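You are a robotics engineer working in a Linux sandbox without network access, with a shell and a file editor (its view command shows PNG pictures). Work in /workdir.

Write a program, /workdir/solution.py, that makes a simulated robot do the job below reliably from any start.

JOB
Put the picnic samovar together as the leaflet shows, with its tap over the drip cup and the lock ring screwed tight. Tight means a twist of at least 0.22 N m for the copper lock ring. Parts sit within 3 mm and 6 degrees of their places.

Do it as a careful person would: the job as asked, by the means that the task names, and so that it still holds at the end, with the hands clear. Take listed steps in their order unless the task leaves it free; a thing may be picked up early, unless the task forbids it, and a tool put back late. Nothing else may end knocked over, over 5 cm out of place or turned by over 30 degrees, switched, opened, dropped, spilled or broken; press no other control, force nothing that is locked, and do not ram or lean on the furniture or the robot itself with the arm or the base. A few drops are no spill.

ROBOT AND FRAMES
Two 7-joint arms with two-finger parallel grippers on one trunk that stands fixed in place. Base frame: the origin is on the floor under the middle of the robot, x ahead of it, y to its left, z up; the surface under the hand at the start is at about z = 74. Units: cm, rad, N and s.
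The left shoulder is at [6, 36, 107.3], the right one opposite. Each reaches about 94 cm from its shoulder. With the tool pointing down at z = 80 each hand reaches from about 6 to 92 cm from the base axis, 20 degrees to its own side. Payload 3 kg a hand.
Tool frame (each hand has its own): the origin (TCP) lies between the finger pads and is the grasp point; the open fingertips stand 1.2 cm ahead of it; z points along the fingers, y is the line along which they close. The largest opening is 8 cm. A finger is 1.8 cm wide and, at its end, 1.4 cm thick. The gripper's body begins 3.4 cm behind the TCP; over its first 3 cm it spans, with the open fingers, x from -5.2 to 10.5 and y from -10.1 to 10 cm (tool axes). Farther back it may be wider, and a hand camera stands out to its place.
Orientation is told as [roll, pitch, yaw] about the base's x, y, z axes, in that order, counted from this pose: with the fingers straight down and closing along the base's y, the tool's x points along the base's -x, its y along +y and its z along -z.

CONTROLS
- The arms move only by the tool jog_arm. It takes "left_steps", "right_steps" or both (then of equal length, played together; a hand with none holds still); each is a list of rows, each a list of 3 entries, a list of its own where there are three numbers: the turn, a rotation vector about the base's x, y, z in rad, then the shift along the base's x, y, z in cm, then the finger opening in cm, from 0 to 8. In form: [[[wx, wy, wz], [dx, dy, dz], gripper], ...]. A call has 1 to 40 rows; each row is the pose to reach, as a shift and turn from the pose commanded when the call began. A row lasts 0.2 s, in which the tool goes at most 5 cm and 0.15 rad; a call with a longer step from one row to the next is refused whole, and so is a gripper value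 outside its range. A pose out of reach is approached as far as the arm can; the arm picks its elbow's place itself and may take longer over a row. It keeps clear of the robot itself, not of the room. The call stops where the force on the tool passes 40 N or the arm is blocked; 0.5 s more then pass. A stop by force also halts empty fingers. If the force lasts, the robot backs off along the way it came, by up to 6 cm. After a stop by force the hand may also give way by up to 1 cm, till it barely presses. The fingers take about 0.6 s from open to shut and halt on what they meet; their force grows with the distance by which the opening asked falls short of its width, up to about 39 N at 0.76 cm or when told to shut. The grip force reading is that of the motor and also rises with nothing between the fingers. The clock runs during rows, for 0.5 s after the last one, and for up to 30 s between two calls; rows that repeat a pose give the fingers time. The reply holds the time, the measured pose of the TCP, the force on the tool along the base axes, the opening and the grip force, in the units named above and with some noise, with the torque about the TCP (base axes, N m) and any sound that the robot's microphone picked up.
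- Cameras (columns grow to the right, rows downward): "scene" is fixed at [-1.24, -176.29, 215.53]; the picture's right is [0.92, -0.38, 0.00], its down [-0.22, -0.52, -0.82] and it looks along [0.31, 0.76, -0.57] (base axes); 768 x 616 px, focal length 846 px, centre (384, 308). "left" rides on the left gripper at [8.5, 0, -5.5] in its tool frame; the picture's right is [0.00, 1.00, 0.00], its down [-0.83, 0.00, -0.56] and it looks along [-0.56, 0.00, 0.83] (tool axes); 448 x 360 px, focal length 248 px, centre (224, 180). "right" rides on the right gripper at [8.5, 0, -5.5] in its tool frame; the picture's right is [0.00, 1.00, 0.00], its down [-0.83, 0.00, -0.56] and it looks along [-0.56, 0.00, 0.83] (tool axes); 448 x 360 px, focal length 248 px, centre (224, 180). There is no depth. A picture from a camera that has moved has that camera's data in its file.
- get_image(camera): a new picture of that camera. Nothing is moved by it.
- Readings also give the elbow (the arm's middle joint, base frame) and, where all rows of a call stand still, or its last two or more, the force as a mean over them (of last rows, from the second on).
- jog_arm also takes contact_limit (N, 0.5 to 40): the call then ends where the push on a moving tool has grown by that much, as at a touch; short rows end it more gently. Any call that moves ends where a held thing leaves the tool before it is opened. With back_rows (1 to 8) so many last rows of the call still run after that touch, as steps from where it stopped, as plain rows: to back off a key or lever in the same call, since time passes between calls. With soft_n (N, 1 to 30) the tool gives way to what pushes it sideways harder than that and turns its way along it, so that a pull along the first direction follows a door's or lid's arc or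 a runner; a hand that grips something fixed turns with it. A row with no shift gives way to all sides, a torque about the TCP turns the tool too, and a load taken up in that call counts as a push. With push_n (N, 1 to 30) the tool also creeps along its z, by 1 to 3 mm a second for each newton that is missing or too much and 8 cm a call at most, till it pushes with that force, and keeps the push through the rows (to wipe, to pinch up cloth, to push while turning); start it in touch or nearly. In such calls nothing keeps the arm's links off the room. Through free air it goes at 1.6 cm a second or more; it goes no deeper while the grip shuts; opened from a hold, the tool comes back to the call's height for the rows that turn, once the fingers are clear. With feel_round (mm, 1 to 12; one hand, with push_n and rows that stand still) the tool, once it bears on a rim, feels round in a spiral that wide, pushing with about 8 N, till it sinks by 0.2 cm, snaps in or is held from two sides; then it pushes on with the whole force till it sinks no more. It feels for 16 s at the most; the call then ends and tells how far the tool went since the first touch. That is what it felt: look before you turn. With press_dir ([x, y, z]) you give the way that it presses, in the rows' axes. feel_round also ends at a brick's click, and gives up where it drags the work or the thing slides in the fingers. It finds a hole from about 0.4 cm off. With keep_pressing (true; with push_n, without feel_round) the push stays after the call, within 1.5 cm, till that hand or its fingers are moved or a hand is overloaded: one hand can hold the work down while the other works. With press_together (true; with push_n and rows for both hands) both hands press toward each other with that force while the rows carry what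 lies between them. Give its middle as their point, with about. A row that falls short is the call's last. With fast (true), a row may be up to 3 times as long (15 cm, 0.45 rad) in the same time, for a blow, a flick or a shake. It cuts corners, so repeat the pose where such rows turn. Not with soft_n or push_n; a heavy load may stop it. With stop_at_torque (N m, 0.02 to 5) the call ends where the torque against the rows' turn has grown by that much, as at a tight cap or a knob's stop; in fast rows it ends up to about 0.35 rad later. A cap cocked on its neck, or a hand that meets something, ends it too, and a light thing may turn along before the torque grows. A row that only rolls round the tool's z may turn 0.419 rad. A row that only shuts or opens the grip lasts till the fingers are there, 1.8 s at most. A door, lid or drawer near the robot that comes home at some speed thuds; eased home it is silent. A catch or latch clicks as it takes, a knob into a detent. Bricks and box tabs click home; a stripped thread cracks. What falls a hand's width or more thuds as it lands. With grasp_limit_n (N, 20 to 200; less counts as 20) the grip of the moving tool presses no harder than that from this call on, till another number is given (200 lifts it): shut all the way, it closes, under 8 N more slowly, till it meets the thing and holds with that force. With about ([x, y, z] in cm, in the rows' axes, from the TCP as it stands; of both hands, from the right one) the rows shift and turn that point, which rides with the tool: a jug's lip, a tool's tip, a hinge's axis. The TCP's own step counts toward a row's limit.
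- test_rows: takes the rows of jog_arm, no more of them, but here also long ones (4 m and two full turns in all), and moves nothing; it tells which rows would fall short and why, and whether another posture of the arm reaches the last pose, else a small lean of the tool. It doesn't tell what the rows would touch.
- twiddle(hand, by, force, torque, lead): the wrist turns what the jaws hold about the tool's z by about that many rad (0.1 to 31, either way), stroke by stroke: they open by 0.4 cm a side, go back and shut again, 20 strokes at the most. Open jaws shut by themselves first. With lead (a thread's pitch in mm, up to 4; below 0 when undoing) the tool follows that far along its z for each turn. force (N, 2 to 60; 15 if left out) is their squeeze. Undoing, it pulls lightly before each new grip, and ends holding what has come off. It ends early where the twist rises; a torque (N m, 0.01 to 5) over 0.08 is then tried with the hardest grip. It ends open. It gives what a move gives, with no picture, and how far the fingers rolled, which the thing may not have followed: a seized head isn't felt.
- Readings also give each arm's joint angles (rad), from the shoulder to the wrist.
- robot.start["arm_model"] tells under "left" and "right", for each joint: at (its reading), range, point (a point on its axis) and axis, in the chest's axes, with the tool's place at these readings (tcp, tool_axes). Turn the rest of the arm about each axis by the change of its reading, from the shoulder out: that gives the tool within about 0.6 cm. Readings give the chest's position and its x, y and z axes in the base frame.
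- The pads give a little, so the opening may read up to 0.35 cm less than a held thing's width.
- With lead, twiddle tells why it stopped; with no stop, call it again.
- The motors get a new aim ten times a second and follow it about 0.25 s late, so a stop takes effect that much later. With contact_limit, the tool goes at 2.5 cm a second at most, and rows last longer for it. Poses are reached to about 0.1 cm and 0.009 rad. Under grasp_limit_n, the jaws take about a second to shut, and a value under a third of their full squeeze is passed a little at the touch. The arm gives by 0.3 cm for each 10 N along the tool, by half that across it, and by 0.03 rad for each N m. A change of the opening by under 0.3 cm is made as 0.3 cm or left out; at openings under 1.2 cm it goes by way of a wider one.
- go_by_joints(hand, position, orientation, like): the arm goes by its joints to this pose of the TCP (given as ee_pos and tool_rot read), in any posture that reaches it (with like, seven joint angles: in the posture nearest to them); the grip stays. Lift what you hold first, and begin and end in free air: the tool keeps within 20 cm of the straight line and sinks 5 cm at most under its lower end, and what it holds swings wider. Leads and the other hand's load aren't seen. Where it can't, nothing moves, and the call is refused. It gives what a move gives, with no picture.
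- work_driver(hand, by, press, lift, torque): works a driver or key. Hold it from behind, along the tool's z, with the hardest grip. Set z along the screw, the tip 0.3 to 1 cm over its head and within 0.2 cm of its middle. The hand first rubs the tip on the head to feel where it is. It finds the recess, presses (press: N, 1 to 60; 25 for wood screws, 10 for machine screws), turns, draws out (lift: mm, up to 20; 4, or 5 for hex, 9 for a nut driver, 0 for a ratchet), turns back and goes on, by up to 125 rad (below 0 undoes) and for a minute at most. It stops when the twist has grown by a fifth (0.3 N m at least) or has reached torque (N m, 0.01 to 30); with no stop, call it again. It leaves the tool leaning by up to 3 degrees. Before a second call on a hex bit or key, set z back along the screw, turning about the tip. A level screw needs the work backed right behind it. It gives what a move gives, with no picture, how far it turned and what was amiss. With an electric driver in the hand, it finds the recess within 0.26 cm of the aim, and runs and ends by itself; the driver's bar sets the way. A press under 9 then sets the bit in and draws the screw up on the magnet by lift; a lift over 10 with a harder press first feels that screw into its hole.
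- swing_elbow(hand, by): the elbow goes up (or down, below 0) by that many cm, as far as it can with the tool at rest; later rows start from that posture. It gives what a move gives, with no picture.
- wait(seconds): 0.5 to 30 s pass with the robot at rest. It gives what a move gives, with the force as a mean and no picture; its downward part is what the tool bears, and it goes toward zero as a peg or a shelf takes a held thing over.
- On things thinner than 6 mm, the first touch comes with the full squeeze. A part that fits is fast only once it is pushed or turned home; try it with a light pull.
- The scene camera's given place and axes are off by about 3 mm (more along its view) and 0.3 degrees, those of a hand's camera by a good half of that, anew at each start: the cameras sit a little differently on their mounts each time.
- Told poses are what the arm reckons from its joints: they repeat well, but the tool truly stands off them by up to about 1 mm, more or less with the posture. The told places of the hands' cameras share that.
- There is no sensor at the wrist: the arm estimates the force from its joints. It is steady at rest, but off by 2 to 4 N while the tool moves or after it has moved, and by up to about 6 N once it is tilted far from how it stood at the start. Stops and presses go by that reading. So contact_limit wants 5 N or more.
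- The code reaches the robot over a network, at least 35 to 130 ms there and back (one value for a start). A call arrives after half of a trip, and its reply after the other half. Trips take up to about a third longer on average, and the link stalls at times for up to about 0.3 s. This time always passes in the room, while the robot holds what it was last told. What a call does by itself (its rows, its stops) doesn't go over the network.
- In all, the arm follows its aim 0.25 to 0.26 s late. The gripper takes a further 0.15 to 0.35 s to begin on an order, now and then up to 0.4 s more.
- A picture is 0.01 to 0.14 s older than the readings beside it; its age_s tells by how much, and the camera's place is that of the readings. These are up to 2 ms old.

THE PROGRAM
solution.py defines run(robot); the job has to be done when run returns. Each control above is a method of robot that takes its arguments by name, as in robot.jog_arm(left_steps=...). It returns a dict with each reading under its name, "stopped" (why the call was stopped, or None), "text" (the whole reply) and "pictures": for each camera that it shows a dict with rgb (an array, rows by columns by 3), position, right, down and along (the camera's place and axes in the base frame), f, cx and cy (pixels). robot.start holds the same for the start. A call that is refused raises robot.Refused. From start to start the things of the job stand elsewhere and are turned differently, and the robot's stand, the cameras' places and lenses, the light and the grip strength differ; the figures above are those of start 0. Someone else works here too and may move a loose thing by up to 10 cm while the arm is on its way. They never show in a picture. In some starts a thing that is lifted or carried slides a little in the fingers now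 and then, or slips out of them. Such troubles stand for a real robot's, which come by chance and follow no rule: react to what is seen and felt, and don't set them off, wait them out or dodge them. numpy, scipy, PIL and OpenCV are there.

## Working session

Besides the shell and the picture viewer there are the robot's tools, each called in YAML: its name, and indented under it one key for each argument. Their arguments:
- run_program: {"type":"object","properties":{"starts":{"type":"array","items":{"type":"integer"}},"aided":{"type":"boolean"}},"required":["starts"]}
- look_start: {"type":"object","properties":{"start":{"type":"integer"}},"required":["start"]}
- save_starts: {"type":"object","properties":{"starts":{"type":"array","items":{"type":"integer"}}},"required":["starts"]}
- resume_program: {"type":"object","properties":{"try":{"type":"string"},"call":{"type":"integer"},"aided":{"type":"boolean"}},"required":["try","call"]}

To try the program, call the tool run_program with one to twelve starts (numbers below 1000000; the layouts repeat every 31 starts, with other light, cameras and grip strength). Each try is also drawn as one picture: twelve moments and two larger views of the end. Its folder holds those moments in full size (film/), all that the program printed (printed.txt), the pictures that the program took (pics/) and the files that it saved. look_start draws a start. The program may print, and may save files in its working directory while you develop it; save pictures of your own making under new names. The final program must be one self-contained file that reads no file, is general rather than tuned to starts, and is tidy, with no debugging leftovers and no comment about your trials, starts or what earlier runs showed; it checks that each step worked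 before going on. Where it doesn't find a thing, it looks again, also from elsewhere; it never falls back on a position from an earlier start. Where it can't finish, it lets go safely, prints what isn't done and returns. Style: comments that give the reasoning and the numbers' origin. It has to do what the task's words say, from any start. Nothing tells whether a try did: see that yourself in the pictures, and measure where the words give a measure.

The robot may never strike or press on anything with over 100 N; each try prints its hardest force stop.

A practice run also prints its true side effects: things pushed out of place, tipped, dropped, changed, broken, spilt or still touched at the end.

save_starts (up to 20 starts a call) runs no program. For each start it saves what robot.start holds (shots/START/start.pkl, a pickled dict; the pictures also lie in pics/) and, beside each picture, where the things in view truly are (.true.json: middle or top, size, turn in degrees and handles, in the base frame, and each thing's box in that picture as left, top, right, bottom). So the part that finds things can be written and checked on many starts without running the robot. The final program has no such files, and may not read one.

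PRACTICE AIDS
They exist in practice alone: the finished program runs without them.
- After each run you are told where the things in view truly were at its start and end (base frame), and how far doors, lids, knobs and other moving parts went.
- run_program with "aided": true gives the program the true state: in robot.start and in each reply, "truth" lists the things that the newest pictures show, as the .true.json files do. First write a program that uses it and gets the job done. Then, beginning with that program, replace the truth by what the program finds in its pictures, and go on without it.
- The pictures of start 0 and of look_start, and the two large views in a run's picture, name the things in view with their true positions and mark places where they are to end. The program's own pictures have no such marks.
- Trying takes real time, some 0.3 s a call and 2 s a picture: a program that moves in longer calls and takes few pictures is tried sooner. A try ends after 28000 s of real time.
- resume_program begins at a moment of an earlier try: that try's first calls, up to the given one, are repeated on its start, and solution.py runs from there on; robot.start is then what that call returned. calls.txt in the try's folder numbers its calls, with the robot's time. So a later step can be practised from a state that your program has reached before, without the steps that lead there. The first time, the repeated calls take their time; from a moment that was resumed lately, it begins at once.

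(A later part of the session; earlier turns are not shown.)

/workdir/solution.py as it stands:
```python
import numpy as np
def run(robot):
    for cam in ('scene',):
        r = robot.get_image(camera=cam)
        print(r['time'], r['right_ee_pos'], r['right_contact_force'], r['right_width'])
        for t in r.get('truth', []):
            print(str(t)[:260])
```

```bash
cd /workdir && cp dev/solution_v3.py solution.py && cat dev/mkresume.py; echo ------; cat dev/tail.py; echo ------; cat dev/ed.py; echo -----; cat dev/jolts.py; echo ----; sed -n 1,60p dev/mock.py
```

```text
"mkresume.py RUN START SHOT 'body' : solution.py = core + tail + a job that starts from that shot's table"
import sys; sys.path.insert(0,'dev')
from sv import *
run,start,i=map(int,sys.argv[1:4]); body=sys.argv[4]
s=shots(run,start)[i]; S=shots(run,start)
mounts={c:[x['mount'].tolist() for x in S if x['cam']==c][-1] for c in ('left','right')}
state=dict(poses={k:v.tolist() for k,v in s['poses'].items()},trays=[t.tolist() for t in s['trays']],stands=[t.tolist() for t in s['stands']],seated=s['seated'],mounts=mounts)
src=open('dev/core.py').read()+open('dev/tail.py').read()+f'''
_STATE={state!r}
_orig_run=Job.run
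def _resumed(self):
    job=self; T=table=self.table; T.poses={{k:np.array(v) for k,v in _STATE['poses'].items()}}
    T.trays=[np.array(v) for v in _STATE['trays']]; T.stands=[np.array(v) for v in _STATE['stands']]; T.seated=list(_STATE['seated'])
    for arm in self.arms: arm.mounts=[np.array(_STATE['mounts'][arm.side])]*5
'''+''.join('    '+l+'\n' for l in body.split('\n'))+'_jrun=_resumed\n'
open('solution.py','w').write(src)
------


# ======== development instrumentation (not part of the final program)
import pickle, time, traceback
np.set_printoptions(suppress=True, precision=2, linewidth=220)
_LOG = open("log.txt", "w"); _SHOTS = []; _SPY = []; _TRUTH = {}; _T0 = time.time(); _ST = {"t": 0, "n": 0}
_NAMES={'samovar foot':'foot','ash drawer':'drawer','samovar tank':'tank','iron grate':'grate','samovar ring lid':'lid','tap key':'key','brass drip cup':'cup','samovar crown':'crown','blue china cover':'cover','blue china pot':'pot','copper lock ring':'ring'}
_OFF={'foot':(4.18,0),'drawer':(0,-1.87),'tank':(2.87,0),'pot':(0,-0.2)}
def _log(*a): print(f"[{_ST['n']:3d} {_ST['t']:5.0f}]", *a, file=_LOG, flush=True)
def _truth(r):
    for o in r.get("truth") or []:
        if o["name"] in _NAMES:
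            n=_NAMES[o["name"]]; _TRUTH[n]=(upright(o['centre'][0],o['centre'][1],o['foot_top_z'][0],np.radians(o['yaw']+90))@frame((*_OFF.get(n,(0,0)),0)),o['tilt'],_ST['n'])
def _p(pose): return f"{pose[:3,3]} h{np.degrees(heading_of(pose)):.1f} t{np.degrees(tilt_of(pose)):.1f}"
class _Robot:
    def __init__(s, r): s._r = r; s.start = r.start; s.Refused = r.Refused
    def __getattr__(s, k):
        f = getattr(s._r, k)
        def call(**kw):
            r = f(**kw); _ST["n"] += 1; _ST["t"] = r.get("time", _ST["t"]); _truth(r)
            if k == "test_rows": _log("  test", r["text"][:90].replace("\n", " "))
            elif k != "get_image":
                h = kw.get("hand") or ("left" if "left_steps" in kw else "right")
                extra = [l for l in r["text"].split("\n") if l and not l.startswith(("left", "right", "chest", "time", "stopped"))]
                _log(" ", k[:4], h[0], len(kw.get(h + "_steps", [])), {a: b for a, b in kw.items() if "steps" not in a and a != "hand"} or "", r[h + "_ee_pos"], r[h + "_tool_rot"], "F", r[h + "_contact_force"], "w", r[h + "_width"], r[h + "_gripper_force"], (r["stopped"] or "")[:150], str(extra or "")[:400], *[f"{n}={np.degrees(heading_of(_TRUTH[n][0])):.0f}{_TRUTH[n][0][:3,3]}t{_TRUTH[n][1]}" for n in _SPY if n in _TRUTH and _TRUTH[n][2] == _ST["n"]])
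            return r
        return call
_look = Arm.look
def _mylook(self):
    got = {}; real = self.robot
    class Tap:
        def get_image(_, **kw): got["r"] = real.get_image(**kw); return got["r"]
    self.robot = Tap(); v = _look(self); self.robot = real
    v.index = len(_SHOTS)
    _SHOTS.append(dict(picture=got["r"]["pictures"][self.side], cam=self.side, tool=self.pose.copy(), width=self.width, mount=np.median(self.mounts or [np.zeros(3)], 0), held=self.held, grip=None if self.grip is None else self.grip.copy(), poses={k: p.copy() for k, p in _JOB[0].table.poses.items()}, trays=list(_JOB[0].table.trays), stands=list(_JOB[0].table.stands), seated=list(_JOB[0].table.seated), truth={n: t for n, t in _TRUTH.items() if t[2] == _ST["n"]}, call=_ST["n"], fits=[]))
    _log("  look", v.index, self.side); return v
Arm.look = _mylook
_fit = fit; _QUIET = [0]; _WATCH = []
def fit(views, shape, expected, spread, others=(), about=None):
    seen = _fit(views, shape, expected, spread, others, about)
    if _WATCH and seen.share > 0.2: _WATCH.append(f"{next(n for n, s in SHAPES.items() if s is shape)}:{seen.support:.2f}/{seen.share:.1f}")
    if not _QUIET[0]:
        n = next((n for n, s in SHAPES.items() if s is shape), "tray" if shape is TRAY else "key" if shape is KEY_IN_STAND else "stack")
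        t = _TRUTH.get(n); e = f"ERR {seen.pose[:3,3]-t[0][:3,3]} h{np.degrees(wrap(heading_of(seen.pose)-heading_of(t[0])))*(not shape.round):.1f} tt{t[1]}" if t and t[2] >= _ST["n"] - 1 else ""
        _log(f"    fit {n}{'*' if about is not None else ''} {[v.index for v in views]} s{spread[0]} sup {seen.support:.2f} sh {seen.share:.2f} n{seen.length} {_p(seen.pose)} d{(seen.pose-expected)[:3,3]}", e)
        _SHOTS[views[-1].index]["fits"].append((n, seen.pose, seen.support))
    return seen
def _quiet(f):
    def g(*a, **k):
        _QUIET[0] += 1
        try: r = f(*a, **k)
        finally: _QUIET[0] -= 1
        if f.__name__ == "search" and r[0] > 0.3: _log("    search", next((n for n, s in SHAPES.items() if s is a[1]), "?"), a[0].index, f"{r[0]:.2f}", _p(r[1]))
        return r
    return g
search = _quiet(search); righted = _quiet(righted)
def _wrap(cls, name, show=None):
    f = getattr(cls, name)
    def g(self, *a, **k):
        if not show: _log(name.upper(), *[x if isinstance(x, str) else getattr(x, "side", "") for x in a])
        try: r = f(self, *a, **k)
        except Mishap as e: _log("MISHAP in", name, e); raise
        if show: _log(name.upper(), show(a, r))
        return r
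    setattr(cls, name, g)
for _n in "survey grasp put let_go put_back hold_tank draw_foot take_stock turn_back tighten shift inspect stand_up sweep_key review free_hands".split(): _wrap(Job, _n)
_wrap(Job, "check_seat", lambda a, r: f"{a[0]} off {_JOB[0].table.off_seat(a[0])[:3,3]} askew {np.degrees(r):.1f}")
_study = Job.study
def _mystudy(self, name, views):
    _log("STUDY", name); t0 = time.time(); _study(self, name, views); p = self.table.poses.get(name); t = _TRUTH.get(name)
    _log("STUDIED", name, "NOT FOUND" if p is None else _p(p), f"{time.time()-t0:.0f}s", "TRUE", t and (t[0][:3,3], t[1], t[2]))
Job.study = _mystudy
_watch = Job.astray
def _mywatch(self, view, *a):
    _QUIET[0] += 1; _WATCH[:] = [1]
    try: return _watch(self, view, *a)
    finally: _QUIET[0] -= 1; _log("    watch", *_WATCH[1:]); _WATCH[:] = []
Job.astray = _mywatch
_plan = Table.plan
def _myplan(self, name, seat, arms, **k):
    r = _plan(self, name, seat, arms, **k)
    if self is _JOB[0].table: _log(f"PLAN {name} cost {r[0]:.1f} {r[1].side} grasp {r[1].angles(self.poses[name]@r[2])} w{r.width} put {r[1].angles(r.goal@r[2])} goal {_p(r.goal)}" if r[1] else f"PLAN {name} none")
    return r
Table.plan = _myplan
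_wrap(Table, "aside", lambda a, r: r[0] + ("" if r[1] is None else _p(r[1])))
_wrap(Job, "twist", lambda a, r: round(r, 2))
_wrap(Table, "site", lambda a, r: _p(r))
_wrap(Table, "way_out", lambda a, r: r)
_JOB = [None]; _init = Job.__init__
def _myinit(self, robot): _JOB[0] = self; _init(self, robot)
Job.__init__ = _myinit
_jrun = Job.run
def _myjrun(self):
    try: _jrun(self)
    except Mishap: raise
    except Exception: traceback.print_exc(file=_LOG); print(traceback.format_exc()[-600:]); raise
Job.run = _myjrun
_run = run
def run(robot):
    _truth(robot.start)
    try: _run(_Robot(robot))
    except Exception: traceback.print_exc(file=_LOG); print(traceback.format_exc()[-600:])
    _log("END", round(time.time() - _T0), "s real"); pickle.dump(_SHOTS, open("shots.pkl", "wb")); print("calls", _ST["n"], "time", _ST["t"], "pictures", len(_SHOTS))
------
def sub(path, old, new):
    s=open(path).read(); assert s.count(old)==1, (path, old, s.count(old))
    open(path,'w').write(s.replace(old,new))
A,B,D,E,F,G,C='src/a_head.py','src/b_geom.py','src/d_sight.py','src/e_arm.py','src/f_table.py','src/g_job.py','src/c_parts.py'
-----
import sys,re
for f in sys.argv[1:]:
    last=None
    for l in open(f):
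        y={m[1]:(float(m[3]),eval(m[2])) for m in re.finditer(r'(\w+)=(\[.*?\]) y(-?\d+)',l)}
        if not {'key','tank','cup','foot'}<=set(y): continue
        s=(y['key'][0]-y['tank'][0],y['cup'][0]-y['foot'][0],y['cup'][1][2]*10)
        if last is None or max(abs(a-b) for a,b in zip(s,last))>=2 or l[:4] not in('shut',) and l[0]!=' ': print(l.strip()[:260]); last=s
    print(l.strip()[:260])
----
"""Kinematic stand-in with true-pose vision: finds coding errors and planning dead ends."""
from data import *
import core, traceback
NAME={id(s):n for n,s in SHAPES.items()}
class World:
    class Refused(Exception): pass
    def __init__(s,k,drops,seed=0):
        st,tr=load(k); s2,tr2=load(k+31); tr={**tr2,**tr}; s.start=st; s.true=tr; s.rng=np.random.default_rng(seed)
        s.tool={h:tool_of(st,h) for h in('left','right')}; s.w={h:8.0 for h in s.tool}; s.hold={}; s.drops=dict(drops); s.n=0; s.went=0; s.wound=False; s.rolled=0; s.pic=st['pictures']['left']
    def reply(s,**k):
        r=dict(stopped=None,text='',**k) if 'text' not in k and 'stopped' not in k else {**dict(stopped=None,text=''),**k}
        for h,T in s.tool.items():
            r[h+'_ee_pos']=T[:3,3]; r[h+'_tool_rot']=Rotation.from_matrix(T[:3,:3]@TOOL_DOWN).as_euler('xyz'); r[h+'_width']=s.w[h]; r[h+'_joint angles']=[0]*7; r[h+'_torque']=[0,0,0.1+0.5*(s.wound and h in s.hold)]
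        return r
    def test_rows(s,**k): return dict(text='every row is in reach')
    def get_image(s,camera): return dict(pictures={camera:s.pic})
    def twiddle(s,hand,**k):
        s.true['ring']=at_height(s.true['ring'],s.true['tank'][2,3]+13.3); s.tool[hand]=at_height(s.tool[hand],s.true['ring'][2,3]+1.35); return s.reply(text='rose to the torque')
    def jog_arm(s,**k):
        s.n+=1; h='left' if 'left_steps' in k else 'right'; T0=s.tool[h]; prev=np.zeros(6)
        for w,d,g in k[h+'_steps']:
            if np.linalg.norm(np.subtract(d,prev[3:]))>5 or np.linalg.norm(turn_vector(turn(w)@turn(prev[:3]).T))>(0.45 if k.get('fast') else 0.15): raise s.Refused('long step')
            step=np.linalg.norm(np.subtract(d,prev[3:])); dr=np.linalg.norm(turn_vector(turn(w)@turn(prev[:3]).T)); prev=np.r_[w,d]
            s.tool[h]=frame(T0[:3,3]+d,turn(w)@T0[:3,:3])
            if 'grasp_limit_n' in k and g==0: s.hold[h]=None; s.w[h]=5.5
            elif h in s.hold and s.hold[h] is None:
                s.rolled+=dr; s.true['ring']=at_height(s.true['ring'],s.true['tank'][2,3]+13.9-0.6*min(s.rolled/18.85,1)); s.wound=s.rolled>18.85
                if g>6: del s.hold[h]; s.w[h]=g
                if s.wound and 'stop_at_torque' in k: return s.reply(stopped='torque')
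            elif h in s.hold:
                n,G=s.hold[h]; new=s.tool[h]@G
                if n=='foot':
                    for o in s.job.table.seated:
                        if o!='foot': s.true[o]=new@inverse(s.true['foot'])@s.true[o]
                s.true[n]=new; s.went+=step
                if g>s.w[h]+0.2:
                    del s.hold[h]; s.w[h]=g; s.settle(n)
                elif n in s.drops and s.went>10:
                    tilt=s.drops.pop(n); del s.hold[h]; s.w[h]=0; s.fall(n,tilt); return s.reply(stopped='the held thing left the tool')
            elif g<s.w[h]-1e-6 and (g==0 or abs(g-5.3)<1e-6):
                if g==0:
                    n,p=s.lastplan; s.hold[h]=(n,inverse(s.tool[h])@s.true[n]); s.w[h]=p.width; s.went=0
                else: s.w[h]=5.6
            elif not (abs(g-5.3)<1e-6): s.w[h]=g
        return s.reply()
    def settle(s,n):
        T=s.job.table; p=s.true[n]
        if n!='foot' and PARTS[n].on in T.seated and np.linalg.norm(T.seat(n)[:3,3]-p[:3,3])<1: s.true[n]=upright(*T.seat(n)[:3,3],heading_of(p)); return
        if tilt_of(p)<0.6: s.true[n]=T.grounded(n,upright(*p[:3,3],heading_of(p)))
        else: s.true[n]=rest(T,n,p)
        print('   set down',n,'tilt',round(tilt_of(p),2),'->',round(tilt_of(s.true[n]),2))
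    def fall(s,n,tilt):
        T=s.job.table
        for _ in range(500):
            p=shifted(frame(s.true[n][:3,3],turn(UP*s.rng.uniform(0,7))@turn([tilt,0,0])@turn(UP*s.rng.uniform(0,7))),np.r_[s.rng.normal(size=2)*6,0])
            p=rest(T,n,p); pts=skin_of([(SHAPES[n],p)],0.5)
            if clearance(pts,[t for t in T.things(n) if t[0] is not TRAY])>0.3 and len(set(T.on_tray(pts,-0.2))|set(T.on_tray(pts,0.8)))==1 and 58<pts[:,0].min() and pts[:,0].max()<90: break
        s.true[n]=p; print('   DROP',n,p[:3,3],'tilt',round(tilt_of(p),2))
def rest(T,n,p):
    "rolls downhill to a stable pose on a plane"
```

```bash
cd /workdir && sed -n 1830,2172p dev/solution_v3.py
```

```text
        self.travel(arm, arm.within_reach(tool(part.entry + 3.5 * UP)))
        measure(0.2)
        for attempt in range(3):
            arm.move(tool(part.entry + 0.9 * UP), step=1.0)
            measure(0.08)
            arm.move(tool(part.entry + start), step=0.5)
            for limit in (6, 10):
                arm.feel(tool(0.6 * inward + lift), limit)
                if is_home():
                    return
            if attempt:
                arm.move(arm.pose, rest=3, push_n=10, feel_round=3, press_dir=way().tolist())
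                if is_home():
                    return
            arm.move(tool(part.entry + start), step=0.7, rest=0)
        raise Mishap(f"the {name} does not go into its seat")

    # ------------------------------------------------------------ the leaflet's steps

    def sight_in_seat(self, name, views, depth=0.0):
        """The pose in which the views show a part that should be in its seat, or that much deeper."""
        table, shape = self.table, SHAPES[name]
        self.locate(PARTS[name].on, views, 0.1)
        expected = upright(*(table.seat(name)[:3, 3] - depth * UP), heading_of(table.poses[name]))
        spread = [0.15, 0.15, 0.15, 0.02, 0.02, 1e-4 if shape.round else 0.4 / shape.radius]
        # Any jolt of the tank may spin the key, and a push of under 1 N at the tap turns the tank.
        spins = {"key": ANY[:12], "tank": np.arange(-2, 3) * 0.1}.get(name, ONE)
        seen = max((fit(views, shape, expected @ upright(0, 0, 0, spin), spread, table.things(name)) for spin in spins),
                   key=weight)
        if not shows_in_seat(name, seen):
            raise Mishap(f"the {name} is not to be seen in its seat")
        return seen.pose

    def check_seat(self, name, views):
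        """Makes sure that a part sits in its seat; tells by how much it is turned there."""
        table = self.table
        pose = self.sight_in_seat(name, views)
        if not table.imagine(**{name: pose}).in_seat(name):
            table.poses[name] = pose
            raise Mishap(f"the {name} sits off its seat")
        table.set(name, upright(*pose[:2, 3], table.seat(name)[2, 3], heading_of(pose)))
        return heading_of(table.off_seat(name))

    def square(self, name, look):
        """Checks a part in the views that look() gives, and turns it in its seat while it is askew."""
        for turns_left in (3, 2, 1, 0):
            askew = self.check_seat(name, look())
            if abs(askew) < ASKEW * (1 if turns_left else 2):
                return
            if turns_left:
                self.turn_back(name, askew)
        raise Mishap(f"the {name} stays askew")

    def turn_back(self, name, askew):
        table = self.table
        if name == "tank" and "ring" in table.seated:  # which covers the chimney
            with self.tank_squared():
                return
        plan = table.plan(name, table.poses[name], self.arms)
        if plan.arm:
            self.hover(name, plan)
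            self.grasp(name, plan)
            axis = frame((plan.arm.pose @ plan.arm.grip)[:3, 3])
            plan.arm.move(axis @ upright(0, 0, 0, -askew) @ inverse(axis) @ plan.arm.pose, step=0.5)
            self.let_go(plan.arm, table.seat(name)[2, 3])
        elif name == "key":
            self.sweep_key(np.sign(askew))

    def sweep_key(self, side):
        """Brings round a key that is turned by over 0.7 rad, where the palm would meet the tank in grasping it.

        The shut fingertips pass 0.85 cm in front of its axis, toward that side, and take the bow's front edge
        along till it is within 0.5 rad of square. At this lean their corner is 1.33 cm ahead of the TCP."""
        table = self.table
        start, end = (table.seat("key") @ tool_at((-0.85 - 1.33, side * y, 4.6), pitch=-0.45) for y in (-3, 1))
        arm = min(self.arms, key=lambda arm: table.awkwardness(arm, start, 0, table.things(), 0))
        self.park(self.other(arm))
        self.travel(arm, start @ frame((0, 0, -4)), opening=0)
        for pose in (start, end):
            if arm.feel(pose):
                raise Mishap("the fingers met something beside the key")
        arm.move(end @ frame((0, 0, -4)), step=1.5)

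    def inspect(self, name, arm):
        """The key's thin bow shows its heading only from the side; the tank's shows best beside the foot's."""
        if name == "key":
            self.square(name, lambda: self.circle(SHAPES[name], self.table.poses[name], (-1, 1)))
        elif name == "tank":
            self.square(name, lambda: [self.front_view(arm)])
        elif name == "pot":
            self.square(name, lambda: self.circle(SHAPES[name], self.table.poses[name], [0]))
        else:
            self.check_seat(name, [arm.look()] if arm else self.circle(SHAPES[name], self.table.poses[name], [0]))

    def stand_foot(self):
        """Shifts the foot, if it stands where the hands would lack room or reach."""
        table = self.table
        if self.site is None or apart(SHAPES["foot"], self.site, table.poses["foot"]) > 1.5:
            site = table.site(self.arms)
            if not table.imagine(set(table.loose()) - {"foot"}).plan("foot", site, self.arms).arm:
                self.draw_foot(site)
                site = table.site(self.arms)
            if apart(SHAPES["foot"], site, table.poses["foot"]) > 0.5:
                self.carry_foot(site)
            self.site = table.poses["foot"]

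    def carry_foot(self, site):
        """The heavy foot stays between the trays, and is raised just enough to pass over their rims."""
        arm = self.take("foot", site).arm
        tool = site @ inverse(arm.grip)
        self.draw_out(arm)
        arm.move(arm.within_reach(shifted(tool, UP * 2.0)), step=1.0)
        self.set_down(arm, tool, TABLE)
        self.locate("foot", [self.front_view(arm)], 0.3, least=SURE)

    def draw_foot(self, site):
        """Slides a foot whose socket is out of reach lengthwise toward its site, the fingertips in the cup's ring."""
        table = self.table
        length = min(-(inverse(table.poses["foot"]) @ site)[0, 3], 11)
        if length < 2 or "cup" in table.seated:
            return

        def tool(lean, height):
            tips = table.seat("cup")[:3, 3] + UP * (height + 0.9 * abs(np.sin(lean)))
            return tool_at(tips, 0, lean) @ frame((0, 0, -1.2))

        arm, lean = min(itertools.product(self.arms, LEANS), key=lambda way: 10 * abs(way[1])
                        + table.awkwardness(way[0], tool(way[1], 1), 0, table.things(), 4))
        self.park(self.other(arm))
        self.travel(arm, arm.within_reach(tool(lean, 5)), opening=0)
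        self.locate("foot", [arm.look()], 0.3)
        arm.move(tool(lean, 1), step=1.0)
        arm.feel(tool(lean, -0.5))
        # Without the push the arm's give would lift the fingertips out of the ring, in which they have 1 cm of play.
        pull = -table.poses["foot"][:3, 0]
        arm.move(shifted(arm.pose, length * pull), step=0.3, push_n=6)
        table.poses["foot"] = shifted(table.poses["foot"], (length - 1) * pull)
        self.survey()

    def stand_up(self, name):
        """Sets a toppled part upright. One that lies upside down needs a first round to get onto its side."""
        for _ in range(4):
            if not self.table.toppled(name):
                return
            self.shift(name, None)
        raise Mishap(f"the {name} won't stand up")

    def assemble(self, name):
        table, arm = self.table, None
        if name not in table.poses:
            self.survey()
        # The foot is carried by its socket, which the tank will fill, and not with a loose part on it.
        if "tank" not in table.seated and not table.on_foot(name):
            self.stand_foot()
        if name != "foot":
            if not (table.in_seat(name) and (name == "key" or abs(heading_of(table.off_seat(name))) < 0.3)):
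                if name != "key":  # which hardly stands by itself, and goes from where it lies into the tap
                    self.stand_up(name)
                plan = self.take(name, table.seat(name))
                arm = plan.arm
                self.draw_out(arm)
                self.put(arm, plan.goal)
                self.let_go(arm, table.seat(name)[2, 3])
            self.inspect(name, arm)
        table.seated.append(name)

    def hold_tank(self, arm, grasp, ahead):
        """Turns the tank by its tap till that is over the cup, or that many rad past it.

        The tap sits low, so a push there doesn't tip the tank as one at a handle would. The fingers then stay
        0.2 cm off it on both sides: they bar the tank from turning, but don't strain it in its socket."""
        table = self.table
        self.travel(arm, table.poses["tank"] @ grasp @ frame((0, 0, -6)), opening=8)
        self.locate("tank", [arm.look()], 0.1)
        tool = table.poses["tank"] @ grasp
        arm.move(tool @ frame((0, 0, -3)), step=1.5, rest=0)
        if arm.feel(tool, 8) and np.linalg.norm((tool - arm.pose)[:3, 3]) > 0.6:
            raise Mishap("the fingers met something at the tap")
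        for gap in (0.45, -0.36):  # the last, short step touches gently, and presses with about 17 N
            arm.fingers_to(TAP_WIDTH + gap)
        if abs(arm.width - TAP_WIDTH) > 0.22:
            raise Mishap("the fingers missed the tap")
        square = upright(*table.poses["tank"][:3, 3], heading_of(table.poses["foot"]) + ahead)
        arm.move(square @ grasp, step=0.3)
        table.set("tank", square)
        arm.fingers_to(TAP_WIDTH + 0.45)

    @contextlib.contextmanager
    def tank_squared(self, ahead=0.0):
        """Has one hand square the tank and keep it so; gives the arm that is left for the ring, and the holding one."""
        cost, arm, holder, handle = self.table.plan_twist(self.arms)
        if cost == np.inf:
            raise Mishap("the hands have no room at the tank")
        self.park(arm)
        try:
            self.hold_tank(holder, handle, ahead)
            yield arm, holder
        finally:
            holder.fingers_to(8)
            holder.move(holder.pose @ frame((0, 0, -6)), step=1.5, rest=0)
            self.park(holder)

    def twist(self, arm):
        """Winds the ring a little farther and lets go; tells by how much the wrist's torque fell with that."""
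        arm.move(arm.pose @ upright(0, 0, 0, 0.08), step=0.3, rest=3)  # half of it takes up the give of arms and pads
        wound = arm.torque[2]
        arm.fingers_to(6.5)
        return wound - arm.torque[2]

    def screw(self, arm, holder):
        """Turns the ring down in strokes of the wrist, till it takes the twist.

        The lid is a hard stop, and a fast stroke into it would jolt the loose parts out of their seats. So the
        last rad is slow, and the grip so light that the pads slip by 0.7 N m. The torque that the joints
        tell is off by up to 0.3 N m in motion, so a stop only counts once twist() has borne it out at rest."""
        table, lead, start = self.table, RING_PITCH / (2 * np.pi), 0
        first = arm.bearing(table.poses["ring"]) + arm.sign * np.mean(arm.TWIST) + STROKE / 2

        def tool(angle, height=0.0):
            return tool_at(table.poses["ring"][:3, 3] + PARTS["ring"].hold + UP * height, first - angle)

        self.travel(arm, arm.within_reach(tool(0, 6)), opening=7.5)
        try:
            self.locate("ring", [arm.look()], 0.1, holder.things())
            arm.move(tool(0, 2), step=1.5)
            arm.feel(tool(0), 8)
            for squeeze in [20] * 12 + [200] * 6:  # the thread's three turns take six strokes; 200 is no limit
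                arm.move(arm.pose, opening=0, rest=2, grasp_limit_n=squeeze)
                if abs(arm.width - PARTS["ring"].width) > 0.35:
                    raise Mishap("the fingers missed the lock ring")
                left = (table.poses["ring"][2, 3] - table.seat("ring")[2, 3] + RING_TRAVEL) / lead
                fast = left > 1.5
                angles = np.linspace(start, min(STROKE, start + left - 1) if fast else STROKE, 5)[1:]
                pace = dict(step=10, fast=True, stop_at_torque=0.5) if fast else dict(step=1.3, stop_at_torque=0.25)
                stopped = arm.move(*(tool(angle, -lead * (angle - start)) for angle in angles), **pace)
                tight = stopped and self.twist(arm) > TWIST
                end = first - arm.angles(arm.pose)[0]
                table.poses["ring"] = shifted(table.poses["ring"], -UP * lead * min(end - start, left))
                if tight:
                    return
                if (start := end) > STROKE - 0.5:
                    arm.fingers_to(7.5)
                    arm.move(*(tool(angle) for angle in np.linspace(end, 0, 5)[1:]), step=4.5)
                    start = 0
            raise Mishap("the lock ring does not come tight")
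        finally:
            arm.move(arm.pose, opening=7.5, rest=2, grasp_limit_n=200)
            arm.move(shifted(arm.pose, UP * 0.5), arm.within_reach(shifted(arm.pose, UP * 6)), step=1.5)

    def tighten(self):
        """Screws the ring down with one hand, while the other keeps the tank from turning along."""
        table = self.table
        self.check_seat("tank", [self.front_view(None)])
        # The twist will take the tank back by 0.06 rad: its tap's play between the fingers, and the arm's give.
        with self.tank_squared(ahead=0.06) as (arm, holder):
            self.screw(arm, holder)
        if self.sight_in_seat("ring", [arm.look()], RING_TRAVEL)[2, 3] > table.seat("ring")[2, 3] - RING_TRAVEL / 2:
            raise Mishap("the lock ring has not come down on the lid")
        self.tight = True
        self.recheck_tap()

    def recheck_tap(self):
        """Whatever shakes the tank may turn it, or jolt its key round or out."""
        self.inspect("tank", None)
        self.table.reopen("key")

    def review(self):
        """A last look at the whole samovar with the hand well clear of it; in doubt, from both sides too."""
        doubted = PARTS
        for yaw in (0, 0.6, -0.6):
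            side = self.table.poses["foot"] @ upright(0, 0, 0, yaw)
            doubted = self.astray(self.view_from(side @ tool_at((-25, 0, 28), pitch=-0.5)), doubted, DOUBTFUL)
            if not doubted:
                return
        raise Mishap(f"the {doubted[0]} is no longer to be seen in its seat")

    # ------------------------------------------------------------ the whole

    def free_hands(self):
        """Sets down what a hand still holds, if need be right where it is, and raises the hands off the work."""
        for arm in self.arms:
            with contextlib.suppress(Mishap):
                if arm.held:
                    self.put_back(arm)
            if arm.held:
                arm.held = None
                with contextlib.suppress(Mishap):
                    arm.feel(at_height(arm.pose, TABLE))
                arm.fingers_to(min(arm.width + 2, 8))
            with contextlib.suppress(Mishap):
                rise = np.clip(TABLE + 30 - arm.pose[2, 3], 0, 12)
                arm.move(shifted(arm.pose, UP * min(rise, 1)), arm.within_reach(shifted(arm.pose, UP * rise)), step=2.0)

    def take_stock(self):
        """Looks round after a mishap, and opens the steps of those parts again that a falling one may have knocked."""
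        table = self.table
        self.survey()
        name = table.due()
        if name in ("pot", "cover") and np.linalg.norm(table.off_seat(name)[:3, 3]) > 4:
            table.reopen(PARTS[name].on)
        if "tank" not in table.seated:
            table.reopen("cup")
        elif self.tight:
            self.recheck_tap()

    def open_steps(self):
        """The leaflet's steps that are still to do, as (words, method)."""
        for name in PARTS:
            if name not in self.table.seated:
                yield f"placing the {name}", functools.partial(self.assemble, name)
            if name == "ring" and not self.tight:
                yield "tightening the lock ring", self.tighten

    def run(self):
        """Does the first open step till none is left. After a mishap it frees the hands and takes stock first."""
        mishaps, unsure = collections.Counter(), False
        while steps := list(self.open_steps()):
            words, step = steps[0]
            try:
                (self.take_stock if unsure else step)()
                unsure = False
            except (Mishap, self.robot.Refused) as mishap:
                mishaps[words] += 1
                if mishaps[words] == TRIES:
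                    raise
                print(f"{mishap}; trying again")
                self.free_hands()
                unsure = True
        self.review()


def run(robot):
    job = Job(robot)
    try:
        job.run()
    except Exception as trouble:  # whatever it is, the hands have to let go safely
        undone = ", ".join(words for words, _ in job.open_steps()) or "the last check"
        print(f"Not done: {undone} ({trouble})")
        with contextlib.suppress(Mishap, robot.Refused):
            job.free_hands()
            for arm in job.arms:
                job.park(arm)
```

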